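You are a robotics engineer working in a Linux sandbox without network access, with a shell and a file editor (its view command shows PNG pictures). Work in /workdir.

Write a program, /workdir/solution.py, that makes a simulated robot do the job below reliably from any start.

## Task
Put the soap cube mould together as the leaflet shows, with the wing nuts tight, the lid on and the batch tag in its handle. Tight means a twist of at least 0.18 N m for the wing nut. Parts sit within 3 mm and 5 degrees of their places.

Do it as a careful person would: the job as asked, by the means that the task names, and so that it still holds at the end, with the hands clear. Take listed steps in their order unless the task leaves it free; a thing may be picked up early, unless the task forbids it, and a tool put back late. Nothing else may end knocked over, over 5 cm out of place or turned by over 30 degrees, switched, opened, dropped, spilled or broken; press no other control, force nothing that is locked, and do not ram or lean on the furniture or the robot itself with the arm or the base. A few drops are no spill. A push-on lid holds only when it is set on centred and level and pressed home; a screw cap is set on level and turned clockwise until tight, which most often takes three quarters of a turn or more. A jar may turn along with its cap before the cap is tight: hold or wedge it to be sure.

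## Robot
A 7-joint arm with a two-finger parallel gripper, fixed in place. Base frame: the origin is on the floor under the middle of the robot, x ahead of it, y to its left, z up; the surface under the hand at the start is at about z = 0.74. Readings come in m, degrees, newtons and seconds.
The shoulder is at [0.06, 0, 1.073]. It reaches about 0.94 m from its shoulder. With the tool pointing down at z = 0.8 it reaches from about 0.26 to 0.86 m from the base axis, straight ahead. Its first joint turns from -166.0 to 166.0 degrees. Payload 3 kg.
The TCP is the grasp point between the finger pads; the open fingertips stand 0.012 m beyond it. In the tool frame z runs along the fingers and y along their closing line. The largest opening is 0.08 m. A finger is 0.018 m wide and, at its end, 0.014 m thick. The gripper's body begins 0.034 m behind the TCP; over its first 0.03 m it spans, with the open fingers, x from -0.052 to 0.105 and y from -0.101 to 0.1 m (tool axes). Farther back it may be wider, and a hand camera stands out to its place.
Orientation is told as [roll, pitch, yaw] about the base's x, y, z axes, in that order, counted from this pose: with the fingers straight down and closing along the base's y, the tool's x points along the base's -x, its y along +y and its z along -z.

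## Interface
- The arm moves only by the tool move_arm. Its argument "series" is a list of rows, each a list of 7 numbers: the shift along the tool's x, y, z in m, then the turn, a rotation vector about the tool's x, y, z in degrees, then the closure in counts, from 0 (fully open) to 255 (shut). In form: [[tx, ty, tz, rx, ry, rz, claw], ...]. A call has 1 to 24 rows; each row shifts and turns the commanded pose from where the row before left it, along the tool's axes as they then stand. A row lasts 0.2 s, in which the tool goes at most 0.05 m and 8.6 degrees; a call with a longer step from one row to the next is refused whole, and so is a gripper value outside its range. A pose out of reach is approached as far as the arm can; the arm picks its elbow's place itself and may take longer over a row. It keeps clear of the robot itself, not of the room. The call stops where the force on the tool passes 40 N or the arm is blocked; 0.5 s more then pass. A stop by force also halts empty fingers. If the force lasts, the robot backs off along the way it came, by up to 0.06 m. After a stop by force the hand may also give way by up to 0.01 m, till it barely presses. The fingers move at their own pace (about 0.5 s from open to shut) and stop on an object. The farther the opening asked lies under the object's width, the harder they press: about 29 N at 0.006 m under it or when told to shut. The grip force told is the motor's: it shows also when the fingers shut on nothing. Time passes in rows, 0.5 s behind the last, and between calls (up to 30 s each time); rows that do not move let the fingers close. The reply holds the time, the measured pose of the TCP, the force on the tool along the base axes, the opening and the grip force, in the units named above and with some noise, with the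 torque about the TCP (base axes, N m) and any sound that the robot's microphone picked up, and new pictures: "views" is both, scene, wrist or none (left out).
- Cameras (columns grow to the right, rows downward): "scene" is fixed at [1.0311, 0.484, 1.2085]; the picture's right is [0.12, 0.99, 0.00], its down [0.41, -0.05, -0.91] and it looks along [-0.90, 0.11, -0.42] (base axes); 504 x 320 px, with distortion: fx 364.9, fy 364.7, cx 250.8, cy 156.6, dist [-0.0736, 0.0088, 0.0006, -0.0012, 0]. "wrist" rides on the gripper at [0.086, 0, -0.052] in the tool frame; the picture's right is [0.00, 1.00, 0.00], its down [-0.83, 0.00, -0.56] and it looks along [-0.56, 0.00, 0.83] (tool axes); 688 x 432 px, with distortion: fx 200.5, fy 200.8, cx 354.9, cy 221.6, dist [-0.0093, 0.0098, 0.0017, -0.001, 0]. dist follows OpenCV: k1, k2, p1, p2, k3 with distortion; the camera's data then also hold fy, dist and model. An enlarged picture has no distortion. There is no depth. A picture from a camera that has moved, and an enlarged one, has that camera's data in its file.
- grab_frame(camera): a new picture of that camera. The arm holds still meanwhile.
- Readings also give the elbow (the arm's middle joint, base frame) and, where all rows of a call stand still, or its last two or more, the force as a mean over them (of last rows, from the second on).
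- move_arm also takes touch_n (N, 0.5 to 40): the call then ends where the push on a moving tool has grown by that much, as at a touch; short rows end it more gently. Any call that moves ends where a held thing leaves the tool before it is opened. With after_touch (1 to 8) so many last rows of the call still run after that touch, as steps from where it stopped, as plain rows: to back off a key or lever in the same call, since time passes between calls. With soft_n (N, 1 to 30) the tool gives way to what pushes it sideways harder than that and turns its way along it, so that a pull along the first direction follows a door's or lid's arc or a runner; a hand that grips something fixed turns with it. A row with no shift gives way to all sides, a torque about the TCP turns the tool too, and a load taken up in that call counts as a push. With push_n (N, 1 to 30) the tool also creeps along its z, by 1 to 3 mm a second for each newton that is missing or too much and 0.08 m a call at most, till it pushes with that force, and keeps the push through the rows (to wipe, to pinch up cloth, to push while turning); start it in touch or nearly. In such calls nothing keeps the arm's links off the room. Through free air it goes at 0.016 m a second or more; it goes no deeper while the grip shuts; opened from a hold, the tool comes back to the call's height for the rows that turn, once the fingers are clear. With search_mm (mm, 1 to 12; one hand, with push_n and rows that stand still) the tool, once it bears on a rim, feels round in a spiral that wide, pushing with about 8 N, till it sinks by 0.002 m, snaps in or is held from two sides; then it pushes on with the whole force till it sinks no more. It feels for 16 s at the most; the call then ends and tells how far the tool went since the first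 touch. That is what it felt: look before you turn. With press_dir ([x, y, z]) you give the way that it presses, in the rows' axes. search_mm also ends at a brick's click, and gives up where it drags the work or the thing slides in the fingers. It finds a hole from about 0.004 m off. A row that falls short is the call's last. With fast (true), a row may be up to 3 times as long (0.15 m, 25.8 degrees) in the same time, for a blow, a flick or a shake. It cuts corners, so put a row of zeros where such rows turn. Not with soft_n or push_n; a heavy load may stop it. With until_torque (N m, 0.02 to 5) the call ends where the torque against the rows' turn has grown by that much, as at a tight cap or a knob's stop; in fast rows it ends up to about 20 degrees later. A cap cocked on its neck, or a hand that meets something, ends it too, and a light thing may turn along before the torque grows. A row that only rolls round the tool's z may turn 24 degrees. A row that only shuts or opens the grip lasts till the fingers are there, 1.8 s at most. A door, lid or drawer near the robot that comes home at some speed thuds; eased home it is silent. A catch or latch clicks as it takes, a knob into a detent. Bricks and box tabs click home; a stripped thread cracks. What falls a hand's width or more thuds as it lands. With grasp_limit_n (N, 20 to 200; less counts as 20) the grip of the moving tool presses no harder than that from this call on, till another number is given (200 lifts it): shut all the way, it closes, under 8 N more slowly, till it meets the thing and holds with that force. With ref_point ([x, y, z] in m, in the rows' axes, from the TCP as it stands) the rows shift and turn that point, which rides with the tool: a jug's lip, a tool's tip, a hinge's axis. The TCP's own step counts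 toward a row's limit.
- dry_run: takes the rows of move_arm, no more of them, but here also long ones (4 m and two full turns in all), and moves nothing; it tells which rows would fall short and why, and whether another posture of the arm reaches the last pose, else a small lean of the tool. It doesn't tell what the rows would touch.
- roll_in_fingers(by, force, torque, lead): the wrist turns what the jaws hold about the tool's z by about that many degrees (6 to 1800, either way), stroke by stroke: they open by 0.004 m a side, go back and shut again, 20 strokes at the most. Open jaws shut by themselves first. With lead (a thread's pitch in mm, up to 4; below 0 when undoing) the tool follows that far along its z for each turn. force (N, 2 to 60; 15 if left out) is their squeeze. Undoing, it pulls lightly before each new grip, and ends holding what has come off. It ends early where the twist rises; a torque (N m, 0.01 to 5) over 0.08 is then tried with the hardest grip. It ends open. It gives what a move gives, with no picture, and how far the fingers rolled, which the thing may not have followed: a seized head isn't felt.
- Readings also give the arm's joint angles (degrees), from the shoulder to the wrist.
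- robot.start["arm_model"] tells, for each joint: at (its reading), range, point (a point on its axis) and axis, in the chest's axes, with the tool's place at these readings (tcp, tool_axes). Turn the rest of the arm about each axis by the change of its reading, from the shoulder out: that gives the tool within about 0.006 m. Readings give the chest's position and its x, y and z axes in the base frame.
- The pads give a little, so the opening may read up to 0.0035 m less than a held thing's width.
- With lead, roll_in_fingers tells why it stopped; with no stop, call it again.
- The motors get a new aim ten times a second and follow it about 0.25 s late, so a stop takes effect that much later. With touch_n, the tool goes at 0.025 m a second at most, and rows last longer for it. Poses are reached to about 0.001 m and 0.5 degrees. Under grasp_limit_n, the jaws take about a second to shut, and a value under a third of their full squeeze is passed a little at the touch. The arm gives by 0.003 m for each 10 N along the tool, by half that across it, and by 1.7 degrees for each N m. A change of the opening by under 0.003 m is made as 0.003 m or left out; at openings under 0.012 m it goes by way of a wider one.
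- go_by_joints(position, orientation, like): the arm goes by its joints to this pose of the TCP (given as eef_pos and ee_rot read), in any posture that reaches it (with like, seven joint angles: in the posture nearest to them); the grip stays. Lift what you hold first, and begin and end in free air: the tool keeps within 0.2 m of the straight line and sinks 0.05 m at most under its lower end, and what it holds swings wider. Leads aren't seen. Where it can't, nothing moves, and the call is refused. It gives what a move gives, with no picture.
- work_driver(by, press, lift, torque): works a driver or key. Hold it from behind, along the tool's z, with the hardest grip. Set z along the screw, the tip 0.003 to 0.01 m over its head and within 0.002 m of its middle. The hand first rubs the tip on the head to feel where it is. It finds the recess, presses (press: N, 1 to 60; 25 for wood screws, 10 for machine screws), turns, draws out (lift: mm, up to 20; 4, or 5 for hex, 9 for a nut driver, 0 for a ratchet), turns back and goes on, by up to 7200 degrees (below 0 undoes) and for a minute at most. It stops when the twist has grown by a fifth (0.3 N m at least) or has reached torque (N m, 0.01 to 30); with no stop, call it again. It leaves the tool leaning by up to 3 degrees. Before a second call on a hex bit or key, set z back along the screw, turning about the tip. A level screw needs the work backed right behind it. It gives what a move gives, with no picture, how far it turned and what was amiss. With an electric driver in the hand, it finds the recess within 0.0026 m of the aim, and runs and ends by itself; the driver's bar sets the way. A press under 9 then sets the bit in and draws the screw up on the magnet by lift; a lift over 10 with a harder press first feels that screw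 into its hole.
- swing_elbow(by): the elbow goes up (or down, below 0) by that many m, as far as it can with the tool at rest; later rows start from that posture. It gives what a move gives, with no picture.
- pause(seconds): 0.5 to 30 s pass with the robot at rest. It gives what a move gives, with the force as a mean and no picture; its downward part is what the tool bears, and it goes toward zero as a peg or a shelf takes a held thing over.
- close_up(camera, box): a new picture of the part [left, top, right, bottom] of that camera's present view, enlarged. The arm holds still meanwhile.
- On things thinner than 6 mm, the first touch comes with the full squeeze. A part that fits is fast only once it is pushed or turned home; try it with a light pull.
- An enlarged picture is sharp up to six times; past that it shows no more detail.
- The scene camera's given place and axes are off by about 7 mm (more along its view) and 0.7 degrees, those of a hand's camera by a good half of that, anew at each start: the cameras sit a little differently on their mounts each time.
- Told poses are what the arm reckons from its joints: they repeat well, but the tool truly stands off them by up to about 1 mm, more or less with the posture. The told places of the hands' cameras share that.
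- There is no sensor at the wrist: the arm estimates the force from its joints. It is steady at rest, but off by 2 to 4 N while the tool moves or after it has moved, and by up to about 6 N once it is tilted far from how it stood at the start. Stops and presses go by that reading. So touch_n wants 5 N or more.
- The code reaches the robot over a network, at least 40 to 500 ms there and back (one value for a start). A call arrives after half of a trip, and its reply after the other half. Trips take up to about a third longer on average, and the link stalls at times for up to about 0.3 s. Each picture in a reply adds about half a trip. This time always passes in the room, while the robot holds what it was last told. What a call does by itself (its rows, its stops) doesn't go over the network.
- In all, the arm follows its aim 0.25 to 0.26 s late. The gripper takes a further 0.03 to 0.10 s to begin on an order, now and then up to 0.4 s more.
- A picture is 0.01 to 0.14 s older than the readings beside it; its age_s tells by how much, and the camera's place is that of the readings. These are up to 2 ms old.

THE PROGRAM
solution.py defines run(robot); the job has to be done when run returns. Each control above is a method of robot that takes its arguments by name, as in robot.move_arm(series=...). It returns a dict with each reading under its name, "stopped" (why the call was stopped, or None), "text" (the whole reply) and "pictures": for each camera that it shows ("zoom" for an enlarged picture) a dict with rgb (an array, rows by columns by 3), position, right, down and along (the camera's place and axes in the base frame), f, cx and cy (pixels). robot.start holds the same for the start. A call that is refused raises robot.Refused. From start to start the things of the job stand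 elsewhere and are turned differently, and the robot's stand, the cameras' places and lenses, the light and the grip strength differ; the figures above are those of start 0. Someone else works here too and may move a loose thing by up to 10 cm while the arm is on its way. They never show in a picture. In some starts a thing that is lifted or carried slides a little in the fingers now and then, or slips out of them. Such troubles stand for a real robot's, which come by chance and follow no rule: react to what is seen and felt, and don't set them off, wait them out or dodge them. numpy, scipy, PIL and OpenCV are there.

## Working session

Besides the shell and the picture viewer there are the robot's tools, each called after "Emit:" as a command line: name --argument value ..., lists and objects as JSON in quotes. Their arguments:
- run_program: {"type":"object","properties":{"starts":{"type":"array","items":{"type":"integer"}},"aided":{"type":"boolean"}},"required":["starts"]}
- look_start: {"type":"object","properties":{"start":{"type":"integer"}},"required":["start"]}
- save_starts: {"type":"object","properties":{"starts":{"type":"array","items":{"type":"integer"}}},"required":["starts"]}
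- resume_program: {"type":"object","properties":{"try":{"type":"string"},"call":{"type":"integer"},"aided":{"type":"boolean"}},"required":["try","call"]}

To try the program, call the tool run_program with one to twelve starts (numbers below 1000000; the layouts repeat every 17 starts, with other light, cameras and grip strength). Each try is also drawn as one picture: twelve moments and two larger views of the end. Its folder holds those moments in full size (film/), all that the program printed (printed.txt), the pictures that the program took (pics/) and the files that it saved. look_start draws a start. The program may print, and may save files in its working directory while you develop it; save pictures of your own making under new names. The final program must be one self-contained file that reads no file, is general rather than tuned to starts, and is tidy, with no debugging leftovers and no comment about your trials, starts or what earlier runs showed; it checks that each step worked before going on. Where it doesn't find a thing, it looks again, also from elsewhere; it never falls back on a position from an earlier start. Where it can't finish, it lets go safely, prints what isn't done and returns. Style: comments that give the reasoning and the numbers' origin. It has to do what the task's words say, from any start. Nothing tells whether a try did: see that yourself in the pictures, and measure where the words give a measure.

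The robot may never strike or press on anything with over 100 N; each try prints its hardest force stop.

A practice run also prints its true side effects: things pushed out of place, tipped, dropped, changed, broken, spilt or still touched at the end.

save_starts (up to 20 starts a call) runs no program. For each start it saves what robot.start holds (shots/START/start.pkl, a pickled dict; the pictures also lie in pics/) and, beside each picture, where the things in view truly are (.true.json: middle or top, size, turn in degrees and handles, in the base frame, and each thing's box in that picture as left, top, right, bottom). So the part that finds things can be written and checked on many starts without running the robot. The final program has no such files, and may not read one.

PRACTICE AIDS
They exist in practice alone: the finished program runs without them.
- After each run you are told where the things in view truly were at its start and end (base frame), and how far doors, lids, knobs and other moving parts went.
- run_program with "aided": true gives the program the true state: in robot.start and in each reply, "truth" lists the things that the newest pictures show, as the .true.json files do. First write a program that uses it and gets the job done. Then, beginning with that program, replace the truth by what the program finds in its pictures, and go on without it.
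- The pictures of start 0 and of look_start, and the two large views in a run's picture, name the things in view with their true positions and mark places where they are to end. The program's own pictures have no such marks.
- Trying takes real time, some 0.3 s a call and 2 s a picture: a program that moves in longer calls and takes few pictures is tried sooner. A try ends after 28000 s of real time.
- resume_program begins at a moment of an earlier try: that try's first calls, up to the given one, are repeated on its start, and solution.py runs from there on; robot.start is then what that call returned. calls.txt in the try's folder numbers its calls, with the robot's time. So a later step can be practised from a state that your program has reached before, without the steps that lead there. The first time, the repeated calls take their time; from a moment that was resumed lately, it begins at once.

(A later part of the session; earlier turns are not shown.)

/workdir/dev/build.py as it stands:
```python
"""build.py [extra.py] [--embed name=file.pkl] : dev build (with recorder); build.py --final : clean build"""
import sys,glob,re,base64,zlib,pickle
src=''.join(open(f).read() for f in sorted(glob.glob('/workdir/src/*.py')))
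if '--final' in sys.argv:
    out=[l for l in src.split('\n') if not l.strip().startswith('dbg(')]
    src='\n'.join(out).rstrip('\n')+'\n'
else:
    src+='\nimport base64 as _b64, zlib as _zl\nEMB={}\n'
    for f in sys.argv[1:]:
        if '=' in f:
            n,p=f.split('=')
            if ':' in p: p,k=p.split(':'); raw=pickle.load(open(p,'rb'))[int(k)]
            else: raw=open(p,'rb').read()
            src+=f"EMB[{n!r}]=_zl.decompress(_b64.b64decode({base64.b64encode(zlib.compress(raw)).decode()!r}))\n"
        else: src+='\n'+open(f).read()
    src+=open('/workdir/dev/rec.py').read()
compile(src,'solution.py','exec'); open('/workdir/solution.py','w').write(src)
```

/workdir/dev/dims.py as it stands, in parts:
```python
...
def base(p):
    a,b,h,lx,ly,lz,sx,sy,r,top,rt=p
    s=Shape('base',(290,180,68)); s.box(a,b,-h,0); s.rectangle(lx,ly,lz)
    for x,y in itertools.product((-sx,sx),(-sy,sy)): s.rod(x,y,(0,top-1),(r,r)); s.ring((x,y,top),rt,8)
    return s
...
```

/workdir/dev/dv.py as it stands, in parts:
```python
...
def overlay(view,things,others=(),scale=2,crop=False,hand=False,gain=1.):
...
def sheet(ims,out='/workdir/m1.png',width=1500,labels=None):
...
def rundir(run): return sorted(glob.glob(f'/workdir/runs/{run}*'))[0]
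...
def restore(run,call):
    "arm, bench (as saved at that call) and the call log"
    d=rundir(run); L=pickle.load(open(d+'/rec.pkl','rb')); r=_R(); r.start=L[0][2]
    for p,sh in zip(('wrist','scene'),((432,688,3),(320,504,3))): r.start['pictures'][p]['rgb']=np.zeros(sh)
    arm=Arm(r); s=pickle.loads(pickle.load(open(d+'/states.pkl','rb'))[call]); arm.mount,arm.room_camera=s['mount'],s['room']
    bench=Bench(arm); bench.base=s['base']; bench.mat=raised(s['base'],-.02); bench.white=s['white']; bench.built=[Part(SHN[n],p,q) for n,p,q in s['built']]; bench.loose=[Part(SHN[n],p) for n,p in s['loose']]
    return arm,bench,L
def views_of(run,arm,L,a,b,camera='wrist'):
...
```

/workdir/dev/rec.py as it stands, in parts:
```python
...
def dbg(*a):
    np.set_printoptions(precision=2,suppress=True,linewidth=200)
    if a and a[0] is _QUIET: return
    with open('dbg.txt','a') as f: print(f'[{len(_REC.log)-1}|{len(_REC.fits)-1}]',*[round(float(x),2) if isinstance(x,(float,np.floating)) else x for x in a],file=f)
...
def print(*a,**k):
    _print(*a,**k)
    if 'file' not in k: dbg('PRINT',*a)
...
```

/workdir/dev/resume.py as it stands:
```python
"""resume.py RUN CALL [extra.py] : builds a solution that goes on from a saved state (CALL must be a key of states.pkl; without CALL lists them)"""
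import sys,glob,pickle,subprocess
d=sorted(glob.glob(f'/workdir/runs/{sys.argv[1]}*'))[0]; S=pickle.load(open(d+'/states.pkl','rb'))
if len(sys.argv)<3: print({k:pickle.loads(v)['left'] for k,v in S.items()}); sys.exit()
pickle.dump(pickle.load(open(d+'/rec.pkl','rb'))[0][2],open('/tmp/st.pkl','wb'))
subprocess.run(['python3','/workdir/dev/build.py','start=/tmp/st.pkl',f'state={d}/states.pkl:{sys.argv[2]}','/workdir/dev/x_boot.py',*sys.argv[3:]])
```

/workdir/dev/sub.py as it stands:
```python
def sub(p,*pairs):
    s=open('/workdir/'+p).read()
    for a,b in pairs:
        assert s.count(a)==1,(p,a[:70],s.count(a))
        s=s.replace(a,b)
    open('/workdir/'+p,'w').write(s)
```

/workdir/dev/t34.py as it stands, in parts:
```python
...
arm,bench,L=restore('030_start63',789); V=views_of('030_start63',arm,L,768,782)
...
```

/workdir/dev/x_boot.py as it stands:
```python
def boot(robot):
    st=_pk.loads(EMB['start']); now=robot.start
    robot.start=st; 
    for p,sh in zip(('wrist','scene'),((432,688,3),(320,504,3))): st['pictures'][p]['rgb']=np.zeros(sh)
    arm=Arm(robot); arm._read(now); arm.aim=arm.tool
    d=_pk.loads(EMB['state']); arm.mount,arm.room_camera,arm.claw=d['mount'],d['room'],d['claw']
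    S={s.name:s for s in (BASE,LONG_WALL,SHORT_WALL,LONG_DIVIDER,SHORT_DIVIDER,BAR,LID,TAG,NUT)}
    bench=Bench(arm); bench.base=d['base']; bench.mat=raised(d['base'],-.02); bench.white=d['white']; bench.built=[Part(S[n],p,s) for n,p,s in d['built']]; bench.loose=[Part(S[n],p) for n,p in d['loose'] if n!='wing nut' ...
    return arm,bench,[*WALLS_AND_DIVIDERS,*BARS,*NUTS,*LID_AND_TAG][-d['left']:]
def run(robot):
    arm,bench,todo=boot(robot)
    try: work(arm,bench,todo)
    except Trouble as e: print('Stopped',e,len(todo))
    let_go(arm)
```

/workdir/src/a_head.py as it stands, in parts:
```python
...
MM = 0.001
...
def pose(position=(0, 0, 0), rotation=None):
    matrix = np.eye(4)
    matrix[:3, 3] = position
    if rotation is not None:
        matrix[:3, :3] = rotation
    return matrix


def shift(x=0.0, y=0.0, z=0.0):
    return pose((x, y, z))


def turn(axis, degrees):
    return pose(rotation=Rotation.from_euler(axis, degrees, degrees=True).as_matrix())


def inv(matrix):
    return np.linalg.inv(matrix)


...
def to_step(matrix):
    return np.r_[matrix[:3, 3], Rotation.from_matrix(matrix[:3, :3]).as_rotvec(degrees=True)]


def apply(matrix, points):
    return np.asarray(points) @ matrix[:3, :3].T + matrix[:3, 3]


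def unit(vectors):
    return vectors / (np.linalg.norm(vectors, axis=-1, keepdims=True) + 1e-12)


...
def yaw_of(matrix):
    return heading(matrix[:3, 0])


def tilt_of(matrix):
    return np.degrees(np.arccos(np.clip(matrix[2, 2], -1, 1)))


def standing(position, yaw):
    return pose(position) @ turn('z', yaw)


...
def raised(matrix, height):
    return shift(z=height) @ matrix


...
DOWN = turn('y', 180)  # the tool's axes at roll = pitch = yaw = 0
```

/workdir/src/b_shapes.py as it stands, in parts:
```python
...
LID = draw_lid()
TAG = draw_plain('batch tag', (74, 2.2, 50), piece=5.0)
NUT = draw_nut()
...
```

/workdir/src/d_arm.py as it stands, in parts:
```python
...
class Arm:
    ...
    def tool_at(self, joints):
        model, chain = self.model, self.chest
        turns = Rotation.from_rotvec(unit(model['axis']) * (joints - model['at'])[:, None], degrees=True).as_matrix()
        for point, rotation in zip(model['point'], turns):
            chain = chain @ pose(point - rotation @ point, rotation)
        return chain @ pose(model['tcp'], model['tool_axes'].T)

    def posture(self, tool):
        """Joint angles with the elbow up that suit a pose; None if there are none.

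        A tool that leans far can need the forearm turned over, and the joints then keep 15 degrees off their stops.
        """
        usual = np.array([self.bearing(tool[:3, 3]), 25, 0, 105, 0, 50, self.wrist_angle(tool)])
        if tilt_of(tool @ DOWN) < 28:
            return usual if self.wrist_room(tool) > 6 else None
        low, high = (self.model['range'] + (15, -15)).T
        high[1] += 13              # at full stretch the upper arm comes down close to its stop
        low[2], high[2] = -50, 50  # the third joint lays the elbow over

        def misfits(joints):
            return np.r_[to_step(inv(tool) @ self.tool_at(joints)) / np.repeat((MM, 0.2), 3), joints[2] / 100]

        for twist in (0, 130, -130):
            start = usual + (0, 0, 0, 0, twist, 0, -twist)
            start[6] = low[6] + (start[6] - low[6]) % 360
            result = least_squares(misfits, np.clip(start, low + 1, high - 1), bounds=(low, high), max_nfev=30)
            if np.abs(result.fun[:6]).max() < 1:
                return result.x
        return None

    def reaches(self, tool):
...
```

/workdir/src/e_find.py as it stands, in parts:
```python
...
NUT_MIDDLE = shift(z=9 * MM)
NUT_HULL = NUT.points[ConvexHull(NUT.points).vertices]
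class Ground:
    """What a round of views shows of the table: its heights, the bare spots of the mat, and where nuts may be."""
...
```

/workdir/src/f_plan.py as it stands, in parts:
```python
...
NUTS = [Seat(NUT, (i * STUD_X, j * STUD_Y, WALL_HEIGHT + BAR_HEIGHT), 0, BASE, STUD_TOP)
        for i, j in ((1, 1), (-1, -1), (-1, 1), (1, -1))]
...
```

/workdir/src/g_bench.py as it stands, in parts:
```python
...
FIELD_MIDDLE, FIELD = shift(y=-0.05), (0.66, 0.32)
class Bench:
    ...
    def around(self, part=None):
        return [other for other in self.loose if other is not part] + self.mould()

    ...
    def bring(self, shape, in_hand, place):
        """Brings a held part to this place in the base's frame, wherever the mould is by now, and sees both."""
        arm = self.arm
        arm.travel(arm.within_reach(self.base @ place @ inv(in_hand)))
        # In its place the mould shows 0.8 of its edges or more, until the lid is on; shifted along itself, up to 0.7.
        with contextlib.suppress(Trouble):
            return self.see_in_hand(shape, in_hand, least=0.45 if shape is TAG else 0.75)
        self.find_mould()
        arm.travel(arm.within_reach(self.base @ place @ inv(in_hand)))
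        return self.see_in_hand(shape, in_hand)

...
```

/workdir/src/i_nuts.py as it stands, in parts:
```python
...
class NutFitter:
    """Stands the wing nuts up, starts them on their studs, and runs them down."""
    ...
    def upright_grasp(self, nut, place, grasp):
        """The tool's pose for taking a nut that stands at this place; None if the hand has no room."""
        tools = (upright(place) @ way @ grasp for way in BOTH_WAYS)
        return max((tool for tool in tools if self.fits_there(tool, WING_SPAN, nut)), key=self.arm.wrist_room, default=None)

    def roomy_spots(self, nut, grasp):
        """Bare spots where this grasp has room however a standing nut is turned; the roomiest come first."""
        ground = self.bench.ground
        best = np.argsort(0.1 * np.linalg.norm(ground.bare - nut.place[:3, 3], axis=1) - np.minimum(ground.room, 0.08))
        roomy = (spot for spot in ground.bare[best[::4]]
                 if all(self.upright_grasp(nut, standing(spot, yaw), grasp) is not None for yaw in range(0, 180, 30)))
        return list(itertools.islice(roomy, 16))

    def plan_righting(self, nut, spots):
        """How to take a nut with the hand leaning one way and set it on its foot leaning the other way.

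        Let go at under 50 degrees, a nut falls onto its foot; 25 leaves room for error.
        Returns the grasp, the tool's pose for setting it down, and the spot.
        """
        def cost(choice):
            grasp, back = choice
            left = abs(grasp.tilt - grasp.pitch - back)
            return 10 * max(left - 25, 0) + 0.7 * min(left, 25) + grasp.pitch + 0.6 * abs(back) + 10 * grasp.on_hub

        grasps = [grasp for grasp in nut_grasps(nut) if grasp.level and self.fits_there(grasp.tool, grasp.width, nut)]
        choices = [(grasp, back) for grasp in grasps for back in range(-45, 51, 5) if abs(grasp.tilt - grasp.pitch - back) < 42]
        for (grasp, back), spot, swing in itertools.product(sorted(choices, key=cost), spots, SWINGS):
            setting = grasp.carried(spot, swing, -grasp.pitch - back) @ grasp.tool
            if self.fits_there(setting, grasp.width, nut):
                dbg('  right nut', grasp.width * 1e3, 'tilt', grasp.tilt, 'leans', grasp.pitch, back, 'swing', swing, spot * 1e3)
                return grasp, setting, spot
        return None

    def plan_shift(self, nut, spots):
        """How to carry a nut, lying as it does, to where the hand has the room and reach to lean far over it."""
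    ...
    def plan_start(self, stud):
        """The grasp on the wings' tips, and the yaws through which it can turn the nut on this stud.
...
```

```bash
cd /workdir && cat dev/t34.py dev/t37.py dev/sub.py dev/ev.py; python3 dev/t37.py 2>&1 | tail -40 | cut -c1-200
```

```text
exec(open('/workdir/dev/dv.py').read())
arm,bench,L=restore('030_start63',789); V=views_of('030_start63',arm,L,768,782)
bench.ground=g=Ground(V,bench.mat@FIELD_MIDDLE,FIELD,bench.white,bench.around())
nf=NutFitter(arm,bench); grasp,_,_=nf.plan_start(bench.base@NUTS[3].place)
nut=[p for p in bench.loose if p.shape is NUT][0]; place=nut.place.copy(); mid=apply(place,NUT_MIDDLE[:3,3])
for a in range(0,360,40):
    nut.place=shift(*mid)@turn('z',a)@shift(*-mid)@place; t=time.time(); S=nf.roomy_spots(nut,grasp); r=nf.plan_righting(nut,S) or nf.plan_shift(nut,S)
    print(a,round(time.time()-t,1),None if r is None else (r[0].on_hub,round(arm.spare_reach(r[0].tool)*1e3,1),arm.posture(r[0].tool).round(),arm.posture(r[1]).round()))
import glob,re,numpy as np
for d in sorted(glob.glob('/workdir/runs/043*')+glob.glob('/workdir/runs/030*')+glob.glob('/workdir/runs/024*')):
    out=[]; cur=None; n=0; call=None
    for l in open(d+'/dbg.txt'):
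        if '=====' in l: cur=''.join(w[0] for w in l.split('=====')[1].split('grasp')[0].split('[')[0].split()); call=None
        if 'lifted' in l: call='armed'; n+=1; best=None
        m=re.match(r'\[(\d+)\|\d+\]   mould \[.*\] ([\d.]+) \| part \[(.*)\] ([\d.]+)',l)
        if m and call:
            if call=='armed': call=m[1]
            if m[1]==call:
                v=np.array(m[3].split(),float)
                if best is None or float(m[4])>best[0]+.03: best=(float(m[4]),v,m[2])
                continue
        if call and call!='armed' and best:
            v=best[1]
            if np.abs(v[[0,2]]).max()>1.6 or abs(v[4])>1.5: out.append(f'{cur}@{call}({v[0]:.0f},{v[2]:.0f},{v[4]:.0f}deg s{best[0]})')
            if cur=='l': out.append(f'[lid {best[2]}]')
            call=None
        if 'left the tool' in l and re.search(r' 0\.0$',l.strip()): out.append(f'DROP:{cur}@{l[1:l.index("|")]}')
    print(d.split('/')[-1],n,*out)
def sub(p,*pairs):
    s=open('/workdir/'+p).read()
    for a,b in pairs:
        assert s.count(a)==1,(p,a[:70],s.count(a))
        s=s.replace(a,b)
    open('/workdir/'+p,'w').write(s)
"ev.py RUN a b: dbg lines between calls a and b, without the routine ones"
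import sys,glob,re
d=sorted(glob.glob(f'/workdir/runs/{sys.argv[1]}*'))[0]; a,b=map(int,sys.argv[2:4])
for l in open(d+'/dbg.txt'):
    m=re.match(r'\[(\d+)\|',l)
    if m and a<=int(m[1])<=b and not re.search(r'changed by as much|torque grew| free | pull | turned |in hand|  mould \[|spots|  down | at nut|on stud',l) or (m and a<=int(m[1])<=b and len(sys.argv)>4):
        print(re.sub(r' +',' ',re.sub(r'np.float64|the commanded pose is( now the measured one)?|the arm was stopped on its way|; looking again','',l.strip()))[:150])
024_start19 22 ld@187(0,5,-9deg s0.65) sd@215(7,-0,-0deg s0.89) [lid 0.62] bt@859(-3,-2,-0deg s0.88)
024_start23 23 sw@139(-0,0,4deg s0.86) ld@187(1,1,-5deg s0.83) sd@283(0,4,-0deg s0.88) [lid 0.57] bt@954(6,4,-12deg s0.88) bt@1095(0,0,-4deg s0.71) bt@1233(1,-7,-10deg s0.87)
024_start26 19 sw@171(-0,6,0deg s0.89) ld@219(-0,2,0deg s0.83) sd@271(-1,12,0deg s0.91) DROP:cb@363
024_start29 2
030_start36 6
030_start37 23 [lid 0.59]
030_start39 5 sw@171(0,6,-0deg s0.88) DROP:sw@193
030_start41 0
030_start44 21 ld@265(1,1,-9deg s0.91) cb@421(1,-11,-0deg s0.89) [lid 0.62]
030_start55 20 [lid 0.59]
030_start63 18
030_start66 19 n@651(-0,2,0deg s0.85) [lid 0.52]
043_start68 20 [lid 0.56]
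043_start69 22 lw@94(-0,4,0deg s0.87) ld@207(0,2,3deg s0.8) sd@261(0,0,-4deg s0.87) cb@374(0,3,0deg s0.87) DROP:n@537 DROP:n@642 l@1023(0,2,0deg s0.73) [lid 0.49] DROP:l@1028
043_start70 22 ld@213(1,0,-6deg s0.79)
043_start73 22 lw@67(-0,6,0deg s0.9) DROP:n@1098
043_start74 23 [lid 0.56] [lid 0.56] [lid 0.56] [lid 0.57]
043_start75 22 DROP:None@48 DROP:None@79 lw@160(1,5,-0deg s0.91) sw@214(-1,4,3deg s0.84) ld@268(-1,3,-9deg s0.69) sd@326(3,9,-7deg s0.87) cb@429(0,4,-0deg s0.92) DROP:l@864 [lid 0.62] bt@928(1,4,0deg 
043_start76 27 [lid 0.6]
043_start79 20 ld@202(2,0,0deg s0.84) [lid 0.56]
043_start80 22 [lid 0.56]
043_start81 24 ld@180(-4,11,-0deg s0.89) DROP:n@535 [lid 0.57]
043_start82 0
043_start84 28 ld@187(-0,-0,3deg s0.87) DROP:n@462 DROP:n@897 DROP:n@1083
```

```bash
cd /workdir && cp -r src /tmp/src_043 && cat > /tmp/e.py <<'EOF'
exec(open('/workdir/dev/sub.py').read())
sub('src/d_arm.py',
('''        A tool that leans far can need the forearm turned over, and the joints then keep 15 degrees off their stops.
''','''        Under a tool that leans far the joints keep 15 degrees off their stops, and the forearm isn't turned
        over nor the hand folded back against it: from there the camera can't be rolled past the arm.
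'''),
('''        high[1] += 13              # at full stretch the upper arm comes down close to its stop
        low[2], high[2] = -50, 50  # the third joint lays the elbow over
''','''        high[1] += 13  # at full stretch the upper arm comes down close to its stop
        low[[2, 4, 5]], high[[2, 4]] = (-50, -70, 12), (50, 70)
'''),
('''        for twist in (0, 130, -130):
            start = usual + (0, 0, 0, 0, twist, 0, -twist)
            start[6] = low[6] + (start[6] - low[6]) % 360
            result = least_squares(misfits, np.clip(start, low + 1, high - 1), bounds=(low, high), max_nfev=30)
            if np.abs(result.fun[:6]).max() < 1:
                return result.x
        return None
''','''        result = least_squares(misfits, np.clip(usual, low + 1, high - 1), bounds=(low, high), max_nfev=30)
        return result.x if np.abs(result.fun[:6]).max() < 1 else None
'''))
sub('src/i_nuts.py',
('''        Let go at under 50 degrees, a nut falls onto its foot; 25 leaves room for error.
''','''        Let go at under 50 degrees, a nut falls onto its foot; 25 leaves room for error. One that lies on its
        wings, at 123 degrees, is too far over for that, and is first brought onto its side.
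'''),
('''            left = abs(grasp.tilt - grasp.pitch - back)
            return 10 * max(left - 25, 0) + 0.7 * min(left, 25) + grasp.pitch + 0.6 * abs(back) + 10 * grasp.on_hub
''','''            over = abs(grasp.tilt - grasp.pitch - back) - (85 if grasp.tilt > 108 else 25)
            return over * (10 if over > 0 else 0.7) + grasp.pitch + 0.6 * abs(back) + 10 * grasp.on_hub, over
'''),
('''        choices = [(grasp, back) for grasp in grasps for back in range(-45, 51, 5) if abs(grasp.tilt - grasp.pitch - back) < 42]
''','''        choices = [choice for choice in itertools.product(grasps, range(-45, 51, 5)) if cost(choice)[1] < 17]
'''))
sub('src/g_bench.py',("least=0.45 if shape is TAG else 0.75","least=0.4 if shape in (LID, TAG) else 0.75"))
EOF
python3 /tmp/e.py; python3 - <<'EOF'
import pickle,glob
for s in (70,76,84,73,80,81,69,68,74,75,79):
    d=glob.glob(f'/workdir/runs/043_start{s}')[0]
    print(s,[l.strip()[:95] for l in open(d+'/dbg.txt') if 'right nut' in l or 'shift nut' in l][:3])
EOF
python3 dev/resume.py 043_start70; python3 dev/resume.py 043_start84; python3 dev/resume.py 043_start76
```

```text
70 ['[626|337]   right nut 16.28 tilt 0.68 leans 5 0 swing 0 [ 32.21 530.92 748.72]', '[743|413]   right nut 33.0 tilt 123.26 leans 50 50 swing 180 [335.7  507.06 748.72]', '[786|447]   right nut 33.0 tilt 123.46 leans 50 50 swing 180 [463.66 503.76 748.72]']
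76 ['[620|337]   right nut 16.28 tilt 0.12 leans 35 -35 swing 0 [-31.77 511.09 748.98]', '[673|395]   right nut 16.28 tilt 0.47 leans 25 -20 swing 0 [240.29 496.08 748.98]', '[791|471]   shift nut 32.98 tilt -124.62 leans 15 then 50 swing -30 [240.29 496.08 748.98]']
84 ['[520|411]   right nut 16.3 tilt 16.91 leans 5 10 swing 60 [594.93 571.15 748.73]', '[636|487]   right nut 16.35 tilt 50.32 leans 0 50 swing -90 [386.76 459.47 748.73]', '[753|563]   right nut 33.0 tilt 122.55 leans 50 50 swing 180 [354.76 459.52 748.73]']
73 ['[917|857]   right nut 31.57 tilt 95.13 leans 20 50 swing 60 [555.8  543.84 749.26]', '[1034|933]   right nut 32.99 tilt 123.12 leans 50 50 swing 180 [270.05 410.88 749.26]', '[1238|1315]   right nut 32.99 tilt 123.23 leans 50 50 swing 180 [398.03 413.09 749.26]']
80 ['[507|282]   right nut 31.76 tilt 5.59 leans 5 0 swing 0 [466.24 410.69 749.68]', '[622|358]   right nut 32.12 tilt -36.42 leans 0 -35 swing 0 [610.03 570.88 749.68]', '[737|434]   shift nut 18.38 tilt -23.09 leans 35 then 50 swing -90 [466.24 410.69 749.68]']
81 ['[578|364]   right nut 33.0 tilt -0.04 leans 5 -5 swing 0 [368.76 525.16 748.29]', '[696|440]   right nut 31.8 tilt -0.33 leans 0 0 swing 0 [384.75 509.14 748.29]', '[813|516]   shift nut 33.0 tilt -123.6 leans 0 then 50 swing 150 [ 32.76 525.48 748.29]']
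69 ['[867|632]   right nut 17.44 tilt 35.88 leans 0 35 swing 150 [283.98 427.61 749.64]', '[891|657]   right nut 33.0 tilt -0.42 leans 5 -5 swing 0 [283.98 427.61 749.64]']
68 ['[696|384]   right nut 31.62 tilt 95.26 leans 25 50 swing 60 [ 17.61 460.11 749.11]']
74 ['[709|388]   right nut 16.28 tilt 0.42 leans 0 0 swing 0 [ 16.72 525.46 749.62]']
75 []
79 ['[692|384]   right nut 16.28 tilt 0.1 leans 0 0 swing 0 [ 22.65 417.92 749.3 ]']
{40: 18, 82: 17, 114: 16, 145: 15, 172: 14, 199: 13, 226: 12, 253: 11, 280: 10, 307: 9, 334: 8, 366: 7, 388: 6, 535: 5, 626: 4, 743: 3, 786: 3, 833: 3, 877: 3, 927: 3}
{40: 18, 87: 17, 119: 16, 146: 15, 173: 14, 200: 13, 227: 12, 254: 11, 281: 10, 308: 9, 335: 8, 362: 7, 384: 6, 520: 6, 636: 5, 753: 4, 807: 4, 859: 4, 935: 4, 1025: 3, 1068: 3, 1113: 3, 1165: 3, 1212: 3}
{38: 18, 80: 17, 112: 16, 139: 15, 166: 14, 193: 13, 220: 12, 247: 11, 274: 10, 301: 9, 328: 8, 355: 7, 387: 6, 529: 5, 620: 4, 673: 4, 791: 3, 864: 3, 908: 3, 956: 3, 1000: 3, 1118: 2, 1148: 1}
```

```bash
cd /workdir && cat > /tmp/e.py <<'EOF'
exec(open('/workdir/dev/sub.py').read())
sub('src/i_nuts.py',
('''        wings, at 123 degrees, is too far over for that, and is first brought onto its side.
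''','''        wings, at 123 degrees, is too far over for that. It is first laid on its side, and that exactly, or it
        rocks back.
'''),
('''        def cost(choice):
            grasp, back = choice
            over = abs(grasp.tilt - grasp.pitch - back) - (85 if grasp.tilt > 108 else 25)
            return over * (10 if over > 0 else 0.7) + grasp.pitch + 0.6 * abs(back) + 10 * grasp.on_hub, over
''','''        def miss(grasp, back):
            left = abs(grasp.tilt - grasp.pitch - back)
            return 8 * abs(left - 92) if abs(grasp.tilt) > 108 else left

        def cost(choice):
            grasp, back = choice
            return 0.7 * miss(*choice) + 9 * max(miss(*choice) - 25, 0) + grasp.pitch + 0.6 * abs(back) + 10 * grasp.on_hub
'''),
("if cost(choice)[1] < 17]","if miss(*choice) < 42]"))
EOF
python3 /tmp/e.py; cat > dev/t39.py <<'EOF'
"simulated nut sequences: from the recorded pose, turned every 60 deg, until it can be taken upright"
exec(open('/workdir/dev/dv.py').read())
_d=dbg
def dbg(*a): pass
def settle(nut,grasp,setting):
    P=setting@inv(grasp.tool)@nut.place; t=tilt_of(P); mid=apply(P,NUT_MIDDLE[:3,3])
    if t<50: return standing((*mid[:2],bench.mat[2,3]),yaw_of(P))
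    want=95 if t<110 else 123
    ax=unit(np.cross((0,0,1),P[:3,2])); P=shift(*mid)@pose(rotation=Rotation.from_rotvec(ax*(want-t),degrees=True).as_matrix())@shift(*-mid)@P
    return raised(P,bench.mat[2,3]-apply(P,NUT_HULL)[:,2].min())
for run,call in [a.split(':') for a in sys.argv[1:]]:
    call=int(call); arm,bench,L=restore(run,call)
    T=open(rundir(run)+'/dbg.txt').read().split('\n'); c=[int(l[1:l.index('|')]) for l in T if '] spots' in l]; c=max(x for x in c if x<=call)
    V=[v for v in views_of(run,arm,L,c-20,c)][-6:]
    bench.ground=Ground(V,bench.mat@FIELD_MIDDLE,FIELD,bench.white,bench.around())
    nf=NutFitter(arm,bench); grasp,_,_=nf.plan_start(bench.base@NUTS[3].place)
    for nut in [p for p in bench.loose if p.shape is NUT and tilt_of(p.place)>80]:
        place=nut.place.copy(); mid=apply(place,NUT_MIDDLE[:3,3]); print(run,mid*1e3,round(tilt_of(place)),len(V))
        for a in range(0,360,60):
            nut.place=shift(*mid)@turn('z',a)@shift(*-mid)@place; t=time.time(); out=[]
            for k in range(5):
                if tilt_of(nut.place)<5 and nf.upright_grasp(nut,nut.place,grasp) is not None: out.append('OK'); break
                S=nf.roomy_spots(nut,grasp); r=nf.plan_righting(nut,S); kind='R'
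                if not r: r=nf.plan_shift(nut,S); kind='S'
                if not r: out.append('NONE'); break
                q=arm.posture(r[1]); out.append(f"{kind}{r[0].pitch}/{tilt_of(r[1]@DOWN):.0f}(j5 {q[4]:.0f} j6 {q[5]:.0f})"); nut.place=settle(nut,r[0],r[1])
            print('  ',a,round(time.time()-t,1),*out)
        nut.place=place
EOF
python3 dev/t39.py 043_start70:743 043_start84:1025 043_start76:791 2>&1 | tail -40
```

```text
043_start70 [374.32 465.34 747.28] 123 6
   0 2.3 R0/30(j5 5 j6 65) R20/50(j5 -23 j6 78) OK
   60 2.3 R0/30(j5 -53 j6 28) R20/50(j5 -44 j6 63) OK
   120 2.3 R0/30(j5 -53 j6 28) R20/50(j5 -44 j6 63) OK
   180 2.6 R0/30(j5 70 j6 12) R25/45(j5 70 j6 25) OK
   240 2.1 R0/30(j5 51 j6 30) R20/50(j5 60 j6 46) OK
   300 2.1 R0/30(j5 17 j6 59) R20/50(j5 62 j6 46) OK
043_start84 [526.8  423.38 747.47] 123 6
   0 1.9 R0/30(j5 -12 j6 67) R20/50(j5 50 j6 50) OK
   60 3.6 S0/0(j5 0 j6 50) R0/30(j5 -66 j6 23) R20/50(j5 70 j6 16) OK
   120 2.2 R0/30(j5 70 j6 19) R25/45(j5 70 j6 15) OK
   180 2.7 R0/30(j5 70 j6 19) R25/45(j5 70 j6 15) OK
   240 3.8 S0/0(j5 0 j6 50) R0/30(j5 -66 j6 23) R20/50(j5 70 j6 16) OK
   300 2.3 R0/30(j5 10 j6 69) R20/50(j5 50 j6 50) OK
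043_start76 [551.41 645.6  748.48] 125 6
   0 1.9 R15/45(j5 -69 j6 37) R20/50(j5 70 j6 15) OK
   60 4.4 R10/40(j5 -33 j6 68) S10/10(j5 0 j6 50) R20/50(j5 66 j6 36) OK
   120 1.9 R15/45(j5 70 j6 13) R30/50(j5 70 j6 15) OK
   180 4.5 R10/20(j5 0 j6 50) S10/10(j5 0 j6 50) R20/50(j5 66 j6 36) OK
   240 1.7 R5/25(j5 0 j6 50) R20/50(j5 70 j6 15) OK
   300 3.7 R10/20(j5 0 j6 50) S0/0(j5 0 j6 50) R20/50(j5 66 j6 36) OK
```

```bash
cd /workdir && cat > /tmp/e.py <<'EOF'
exec(open('/workdir/dev/sub.py').read())
sub('src/d_arm.py',("(-50, -70, 12), (50, 70)","(-10, -80, 18), (10, 80)"),
("            return np.r_[to_step(inv(tool) @ self.tool_at(joints)) / np.repeat((MM, 0.2), 3), joints[2] / 100]","            return to_step(inv(tool) @ self.tool_at(joints)) / np.repeat((MM, 0.2), 3)"),
("np.abs(result.fun[:6]).max() < 1","np.abs(result.fun).max() < 1"))
EOF
python3 /tmp/e.py; python3 dev/t39.py 043_start70:743 043_start84:1025 043_start76:791 030_start63:789 043_start73:1047 2>&1 | tail -40; python3 dev/resume.py 043_start80;python3 dev/resume.py 043_start73
```

```text
043_start70 [374.32 465.34 747.28] 123 6
   0 2.7 R0/30(j5 5 j6 65) R20/50(j5 -76 j6 46) OK
   60 2.5 R0/30(j5 -21 j6 59) R20/50(j5 -74 j6 49) OK
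   120 2.8 R0/30(j5 -21 j6 59) R20/50(j5 -74 j6 49) OK
   180 4.7 R0/30(j5 78 j6 18) R30/40(j5 80 j6 34) OK
   240 2.9 R0/30(j5 19 j6 59) R20/50(j5 -45 j6 66) OK
   300 2.8 R0/30(j5 19 j6 59) R20/50(j5 -45 j6 66) OK
043_start84 [526.8  423.38 747.47] 123 6
   0 2.2 R0/30(j5 -14 j6 67) R20/50(j5 56 j6 55) OK
   60 4.1 S0/0(j5 0 j6 50) R0/30(j5 -67 j6 24) R20/50(j5 56 j6 55) OK
   120 4.6 R0/30(j5 77 j6 25) R30/35(j5 80 j6 26) OK
   180 5.2 R0/30(j5 77 j6 25) R30/35(j5 80 j6 26) OK
   240 9.6 S0/0(j5 0 j6 50) R0/30(j5 -67 j6 24) R20/50(j5 56 j6 55) OK
   300 2.4 R0/30(j5 12 j6 69) R20/50(j5 56 j6 55) OK
043_start76 [551.41 645.6  748.48] 125 6
   0 9.1 R15/45(j5 -78 j6 46) R35/35(j5 80 j6 27) OK
   60 9.0 R10/40(j5 -69 j6 36) R35/35(j5 80 j6 27) OK
   120 11.6 S15/15(j5 0 j6 50) R0/30(j5 23 j6 55) R20/50(j5 -41 j6 69) OK
   180 11.6 R10/20(j5 0 j6 50) S10/10(j5 0 j6 50) R20/50(j5 80 j6 47) OK
   240 10.4 R5/25(j5 0 j6 50) R35/35(j5 80 j6 27) OK
   300 11.8 R10/20(j5 0 j6 50) S0/0(j5 0 j6 50) R20/50(j5 80 j6 47) OK
Traceback (most recent call last):
  File "/workdir/dev/t39.py", line 12, in <module>
    call=int(call); arm,bench,L=restore(run,call)
                                ~~~~~~~^^^^^^^^^^
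  File "<string>", line 71, in restore
KeyError: 1047
{37: 18, 84: 17, 111: 16, 138: 15, 165: 14, 192: 13, 219: 12, 246: 11, 273: 10, 300: 9, 327: 8, 354: 7, 376: 6, 507: 5, 622: 4, 737: 3, 854: 2, 884: 1}
{38: 18, 85: 17, 112: 16, 143: 15, 170: 14, 197: 13, 224: 12, 251: 11, 420: 11, 447: 10, 474: 9, 501: 8, 523: 7, 560: 6, 827: 6, 917: 5, 1034: 4, 1085: 4, 1238: 4, 1364: 4, 1481: 3, 1654: 3, 1821: 3, 2004: 3, 2179: 3}
```

```bash
cd /workdir && python3 dev/t34.py 2>&1 | cut -c1-150 | tail -20; python3 dev/ev.py 043_start73 523 835 | head -50
```

```text
  shift nut 18.37951004150132 tilt -23.124723510360994 leans 40 then 45 swing -120 [ 35.04 410.49 749.18]
0 15.2 (1, np.float64(10.7), array([  48.,   81.,   -0.,   44.,  -29.,   18., -141.]), array([ 94.,  32.,  -0., 120.,  -0.,  67.,  -0.]))
  shift nut 17.18130450517219 tilt -27.678226224699028 leans 35 then 50 swing -60 [ 51.04 410.43 749.18]
40 3.1 (1, np.float64(6.9), array([  44.,   82.,    9.,   42.,   -6.,   22., -187.]), array([110.,  22.,  -8., 141., -50.,  41., -27.]))
80 1.7 None
  shift nut 30.86687198038994 tilt -8.606868773837537 leans 40 then 45 swing -60 [435.04 408.84 749.18]
120 11.4 (0, np.float64(4.9), array([  46.,   85.,    3.,   38.,  -23.,   18., -154.]), array([ 45.,  33.,  10., 122., -79.,  45., -38.]))
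160 1.4 None
200 1.3 None
240 1.5 None
280 1.7 None
320 1.8 None
[523|202] check [-0.55 -0.12 0.25 0.21 -0.06 0.43]
[523|202] ===== clamp bar grasp 0 0 0 yaw 1 way 180.0 t 589.2
[527|203] part [ 0.52 3.37 0.41 0.04 0.1 -0.03] 0.93 0.95 117
[532|203] lifted 34.9 [ 0. -0.4 -1.1] [ 0.07 0. -0.06]
[560|214] check [-0.13 0.42 0.68 -0.07 -0.04 0. ]
[560|214] ===== nut [0.12 0.07] pitch 0.0 yaws 333.51 69.51 t 646.8
[582|240] nut [440.29 385.43 748.95] tilt 95.39 xtilt -18.11 yaw -11.55 low 740.58 0.84
[590|264] nut [288.79 460.45 749.52] tilt 0.48 xtilt 0.24 yaw -166.13 low 749.45 0.8
[598|288] nut [321.05 372.01 752.57] tilt 122.76 xtilt -1.66 yaw -0.65 low 740.5 0.78
[606|312] nut [160.17 813.27 754.06] tilt 75.27 xtilt 58.98 yaw -68.61 low 742.86 0.49
[614|336] nut [147.94 804.55 758.82] tilt 67.81 xtilt 20.74 yaw 174.32 low 751.28 0.49
[622|360] nut [116.98 820.57 767.98] tilt 116.23 xtilt -49.01 yaw 21.31 low 748.0 0.38
[622|360] survey 5 views, missing ['wing nut']
[649|386] nut [440.39 385.48 748.49] tilt 94.53 xtilt -18.41 yaw -11.84 low 740.28 0.78
[657|410] nut [288.98 460.28 749.78] tilt 1.12 xtilt 0.76 yaw -166.13 low 749.62 0.76
[665|434] nut [320.97 371.86 752.99] tilt 123.06 xtilt -1.65 yaw -0.46 low 740.84 0.79
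[673|458] nut [139.72 816.35 746.48] tilt 24.47 xtilt -18.27 yaw -17.1 low 743.07 0.48
[681|482] nut [160.38 812.07 752.6 ] tilt 80.95 xtilt 63.65 yaw -83.16 low 739.56 0.5
[689|506] nut [116.72 819.52 770.98] tilt 114.94 xtilt -48.13 yaw 22.2 low 751.46 0.39
[689|506] survey 11 views, missing ['wing nut']
[694|507] over nut [-1.29 -0.38 -0. 0. -0. 0.07] 0.01
[694|507] PRINT a wing nut is not where it was
[698|514] mould again [ 0.19 -0.61 1.79 -0.01 -0.07 -0.04] [(0.82), (0.82), (0.26), (0.82), (0.16), (0.52), (0.26)]
[720|540] nut [440.31 385.25 748.93] tilt 94.9 xtilt -18.24 yaw -11.71 low 740.65 0.81
[728|564] nut [388.2 447.53 749.91] tilt 0.17 xtilt 0.01 yaw -167.53 low 749.89 0.83
[736|588] nut [321. 372.14 752.68] tilt 123.21 xtilt -1.61 yaw -0.57 low 740.5 0.79
[744|612] nut [160.09 813.79 752.88] tilt 75.64 xtilt 59.34 yaw -69.17 low 741.54 0.49
[752|636] nut [348.79 794.99 755.56] tilt 61.57 xtilt -24.62 yaw 165.57 low 748.3 0.49
[760|660] nut [124.05 816.95 771.22] tilt 116.11 xtilt 41.74 yaw -35.1 low 752.41 0.41
[760|660] survey 5 views, missing ['wing nut']
[787|686] nut [440.34 385.45 748.92] tilt 95.13 xtilt -18.1 yaw -11.46 low 740.6 0.82
[795|710] nut [388.18 447.34 750.04] tilt 0.14 xtilt 0.14 yaw -167.33 low 750.02 0.82
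[803|734] nut [320.89 371.88 752.98] tilt 123.12 xtilt -1.51 yaw -0.44 low 740.85 0.8
[811|758] nut [151.01 803.51 758.7 ] tilt 69.37 xtilt 15.75 yaw -175.08 low 750.97 0.51
[819|782] nut [348.96 794.7 756.1 ] tilt 61.73 xtilt -24.95 yaw 165.2 low 748.82 0.5
[827|806] nut [154.6 811.54 762.88] tilt 75.15 xtilt 72.26 yaw -148.89 low 750.66 0.51
[827|806] survey 11 views, missing ['wing nut']
[827|806] ===== nut [0.12 0.07] pitch 0.0 yaws 333.48 69.48 t 1227.2
[832|807] over nut [ 0.11 0.03 0. -0. 0. -0.19] 0.8
```

```bash
cd /workdir && cat > /tmp/e.py <<'EOF'
exec(open('/workdir/dev/sub.py').read())
sub('src/d_arm.py',("        low[[2, 4, 5]], high[[2, 4]] = (-10, -80, 18), (10, 80)\n","        low[[2, 4]], high[[2, 4]] = (-10, -75), (10, 75)\n"),
('''        Under a tool that leans far the joints keep 15 degrees off their stops, and the forearm isn't turned
        over nor the hand folded back against it: from there the camera can't be rolled past the arm.
''','''        Under a tool that leans far the joints keep 15 degrees off their stops, and neither the elbow nor the
        forearm is turned over: between such postures the arm often has no way.
'''))
EOF
python3 /tmp/e.py; python3 dev/t34.py 2>&1 | cut -c1-150 | grep -v shift| tail -20;  python3 dev/t39.py 043_start70:743 043_start84:1025  2>&1 | tail -40; grep spots runs/043_start73/dbg.txt | cut -c1-200 | head -20
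```

```text
0 7.7 (1, np.float64(6.1), array([  53.,   83.,  -10.,   40.,  -25.,   24., -129.]), array([ 78.,  21.,   2., 143.,  68.,  43.,  23.]))
40 72.2 (1, np.float64(16.4), array([  45.,   81.,    2.,   50.,  -26.,    5., -154.]), array([ 75.,  29., -10., 131., -74.,  42., -30.]))
80 26.5 (0, np.float64(12.9), array([  43.,   82.,   10.,   48.,   -0.,    6., -194.]), array([ 72.,  23.,  10., 143.,  70.,  44.,  21.]))
120 2.0 None
160 4.4 (1, np.float64(9.7), array([  52.,   83.,  -10.,   45.,  -10.,    8., -155.]), array([ 97.,  24.,   8., 141., -72.,  51., -19.]))
200 5.2 (1, np.float64(3.4), array([  44.,   89.,    6.,   36.,  -24.,   11., -160.]), array([113.,  24.,  -6., 142., -72.,  45., -20.]))
240 4.5 (0, np.float64(5.5), array([  46.,   85.,    4.,   39.,  -33.,   20., -143.]), array([ 49.,  47., -10.,  94.,  30.,  77.,  18.]))
280 5.3 (0, np.float64(6.4), array([  48.,   83.,   -1.,   40.,  -32.,   22., -135.]), array([ 51.,  32.,  -8., 123.,  56.,  55.,  29.]))
320 3.3 (0, np.float64(10.4), array([  52.,   81.,   -9.,   46.,   -2.,   14., -164.]), array([ 81.,  28.,   0., 129.,  30.,  59.,  18.]))
043_start70 [374.32 465.34 747.28] 123 6
   0 2.6 R0/30(j5 5 j6 65) R20/50(j5 -48 j6 64) OK
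   60 2.7 R0/30(j5 -55 j6 30) R20/50(j5 68 j6 49) OK
   120 2.8 R0/30(j5 -55 j6 30) R20/50(j5 68 j6 49) OK
   180 3.1 R0/30(j5 48 j6 33) R20/50(j5 -72 j6 47) OK
   240 2.4 R0/30(j5 18 j6 59) R20/50(j5 66 j6 50) OK
   300 2.4 R0/30(j5 18 j6 59) R20/50(j5 66 j6 50) OK
043_start84 [526.8  423.38 747.47] 123 6
   0 2.4 R0/30(j5 -1 j6 72) R20/50(j5 56 j6 57) OK
   60 4.3 S0/0(j5 0 j6 50) R0/30(j5 -71 j6 26) R20/50(j5 53 j6 59) OK
   120 4.4 R0/30(j5 75 j6 23) R30/35(j5 74 j6 27) OK
   180 4.9 R0/30(j5 75 j6 23) R30/35(j5 74 j6 27) OK
   240 11.1 S0/0(j5 0 j6 50) R0/30(j5 -20 j6 62) R20/50(j5 -66 j6 50) OK
   300 2.3 R0/30(j5 -1 j6 72) R20/50(j5 56 j6 57) OK
[575|216] spots [ 290. -245.] [ 144. -164.] [ 174. -249.] [ 328. -157.] [  2. 192.] [ 20. 186.] [-16. 194.]
[642|362] spots [ 290. -245.] [ 144. -164.] [ 174. -249.] [ 328. -155.] [  2. 192.] [ 20. 188.] [-16. 192.]
[713|516] spots [ 290. -244.] [ 244. -178.] [ 174. -248.] [ 328. -157.] [  2. 193.] [223. 176.] [-16. 193.]
[780|662] spots [ 290. -244.] [ 244. -178.] [ 174. -248.] [ 326. -153.] [  2. 193.] [223. 176.] [ 20. 191.]
[1070|943] spots [ 174. -247.] [ 328. -156.] [  2. 194.] [ 22. 188.] [-16. 194.] [222. 177.] [167. 121.]
[1120|1001] spots [ 174. -247.] [192. 139.] [ 14. 191.] [-190.  204.] [236. 186.] [264. 236.]
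[1183|1147] spots [ 174. -247.] [ -0. 194.] [222. 176.] [ 18. 189.] [238. 194.] [-190.  204.] [264. 242.]
[1278|1325] spots [ 174. -247.] [191. 139.] [ 14. 192.] [224. 177.] [-190.  205.]
[1333|1447] spots [ 174. -247.] [  6. 192.] [222. 177.] [238. 195.]
[1500|1621] spots [236. 188.] [-218.  251.] [264. 238.]
[1539|1695] spots [ 14. 191.] [-10. 193.] [-28. 193.]
[1584|1776] spots [237. 188.] [268. 241.] [-218.  246.]
[1623|1850] spots [ 15. 192.] [ -9. 194.] [ 33. 191.] [-27. 194.]
[1674|1948] spots [266. 239.] [-222.  246.]
[1705|1998] spots [ -5. 194.] [ 13. 194.] [ 31. 192.] [-23. 194.]
[1759|2103] spots [237. 188.] [265. 237.]
[1790|2153] spots [  9. 194.] [ -9. 194.] [ 27. 187.] [-27. 194.]
[1841|2251] spots [267. 241.] [-213.  246.] [239. 194.]
[1880|2325] spots [ -5. 194.] [ 15. 192.] [-23. 194.]
[1926|2406] spots [268. 241.] [239. 194.] [-214.  252.] [231. 176.]
```

```bash
cd /workdir && cat > /tmp/t.py <<'EOF'
exec(open('/workdir/dev/dv.py').read())
for c in (523,560,827,1034,1085):
    arm,bench,L=restore('043_start73',c)
    print(c,[(p.shape.name,(apply(inv(bench.base),p.place[:3,3])*1e3).round(),round(yaw_of(inv(bench.base)@p.place))) for p in bench.loose if p.shape in (TAG,NUT,LID)])
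V=views_of('043_start73',arm,L,561,576)
arm,bench,L=restore('043_start73',827)
sheet([overlay(V[-1],[p for p in bench.loose if p.shape is TAG],scale=2)])
EOF
python3 /tmp/t.py
```

```text
523 [('lid', array([-285.,   21.,  -20.]), 0), ('batch tag', array([ 369., -184.,  -20.]), 0)]
560 [('lid', array([-284.,   21.,  -20.]), 0), ('batch tag', array([ 370., -184.,  -20.]), 0)]
827 [('lid', array([-284.,   22.,  -20.]), 0), ('batch tag', array([ 370., -181.,  -20.]), 0), ('wing nut', array([ 294., -239.,  -20.]), -13), ('wing nut', array([ 243., -176.,  -19.]), -169), ('wing nut', array([ 174., -250.,  -16.]), -2)]
1034 [('lid', array([-284.,   21.,  -20.]), 0), ('batch tag', array([ 370., -180.,  -20.]), 0), ('wing nut', array([ 174., -250.,  -16.]), -2)]
1085 [('lid', array([-284.,   23.,  -20.]), 0), ('batch tag', array([ 370., -181.,  -20.]), 0), ('wing nut', array([ 174., -248.,  -16.]), -2), ('wing nut', array([ 325., -151.,  -20.]), -3)]
```

View /workdir/m1.png

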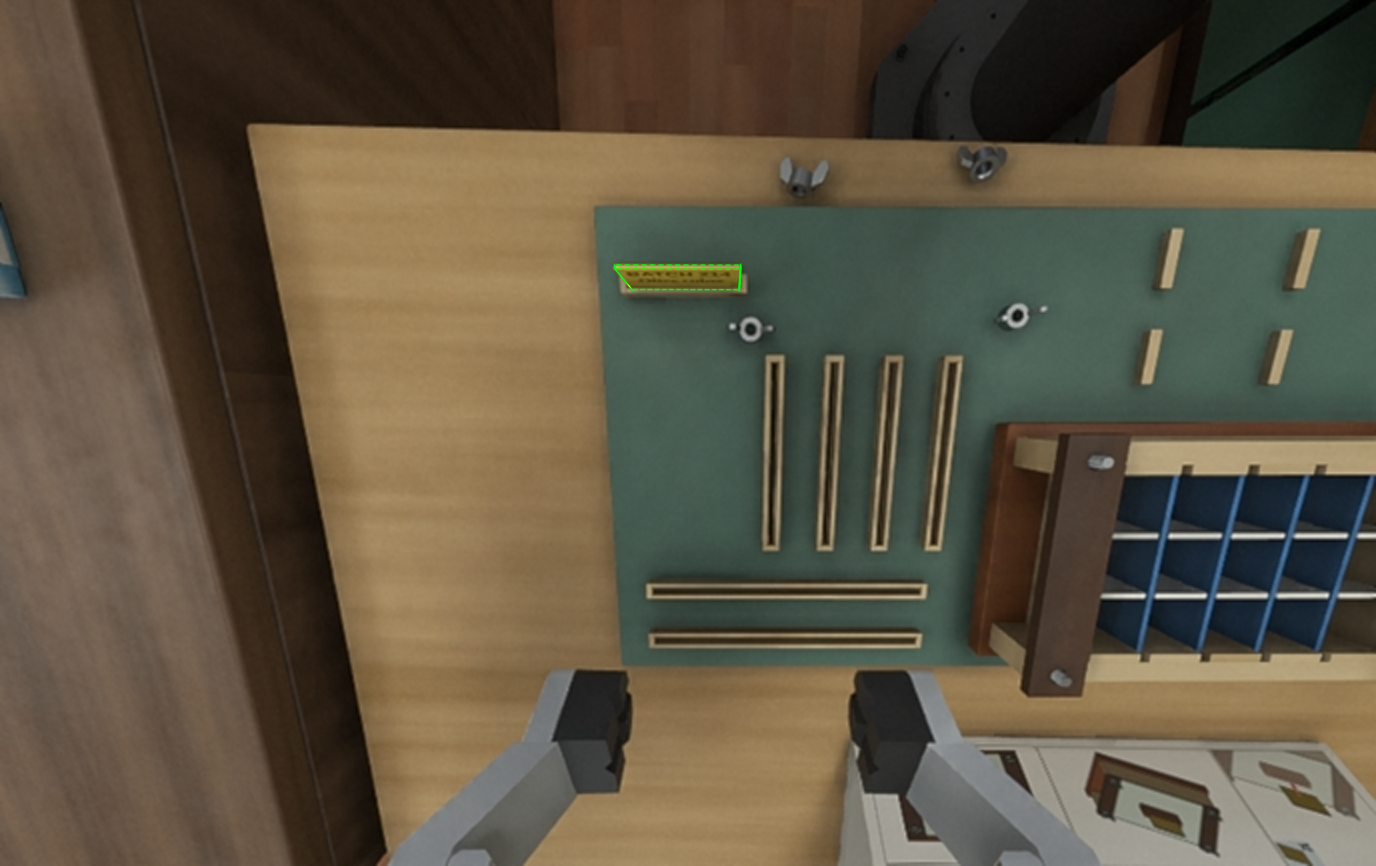

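```bash
cd /workdir && cat > /tmp/t.py <<'EOF'
exec(open('/workdir/dev/dv.py').read())
arm,bench,L=restore('043_start73',1481)
V=views_of('043_start73',arm,L,1100,1120); print(len(V))
for i in range(1092,1101):
    n,k,r=L[i]; print(i,n,np.array(r.get('eef_pos',[0]))*1e3,r.get('gripper_width'),(r.get('stopped') or '')[:40], apply(inv(bench.base),np.array(r.get('eef_pos',[0,0,0])))*1e3)
sheet([V[k].rgb for k in (0,3,4,5)],width=1400)
EOF
python3 /tmp/t.py
```

```text
7
1092 move_arm [469.6 473.  796.9] 0.0425  [ 324.72 -151.84   27.64]
1093 move_arm [470.7 472.5 776.6] 0.0425  [ 325.81 -152.37    7.34]
1094 move_arm [470.5 472.7 771.7] 0.0425  [ 325.61 -152.16    2.44]
1095 move_arm [470.3 473.  771.6] 0.0313  [ 325.42 -151.86    2.34]
1096 move_arm [469.8 472.5 796.6] 0.0313  [ 324.91 -152.35   27.34]
1097 move_arm [469.6 472.6 949.4] 0.0313  [ 324.71 -152.24  180.14]
1098 go_by_joints [ 76.8 678.9 950.7] 0.0 the held thing left the tool; the comman [-63.27  62.98 181.44]
1099 move_arm [ 79.7 678.8 950.9] 0.0418  [-60.38  62.81 181.64]
1100 go_by_joints [ 138.8  678.6 1089.3] 0.0418  [ -1.3   61.26 320.04]
```

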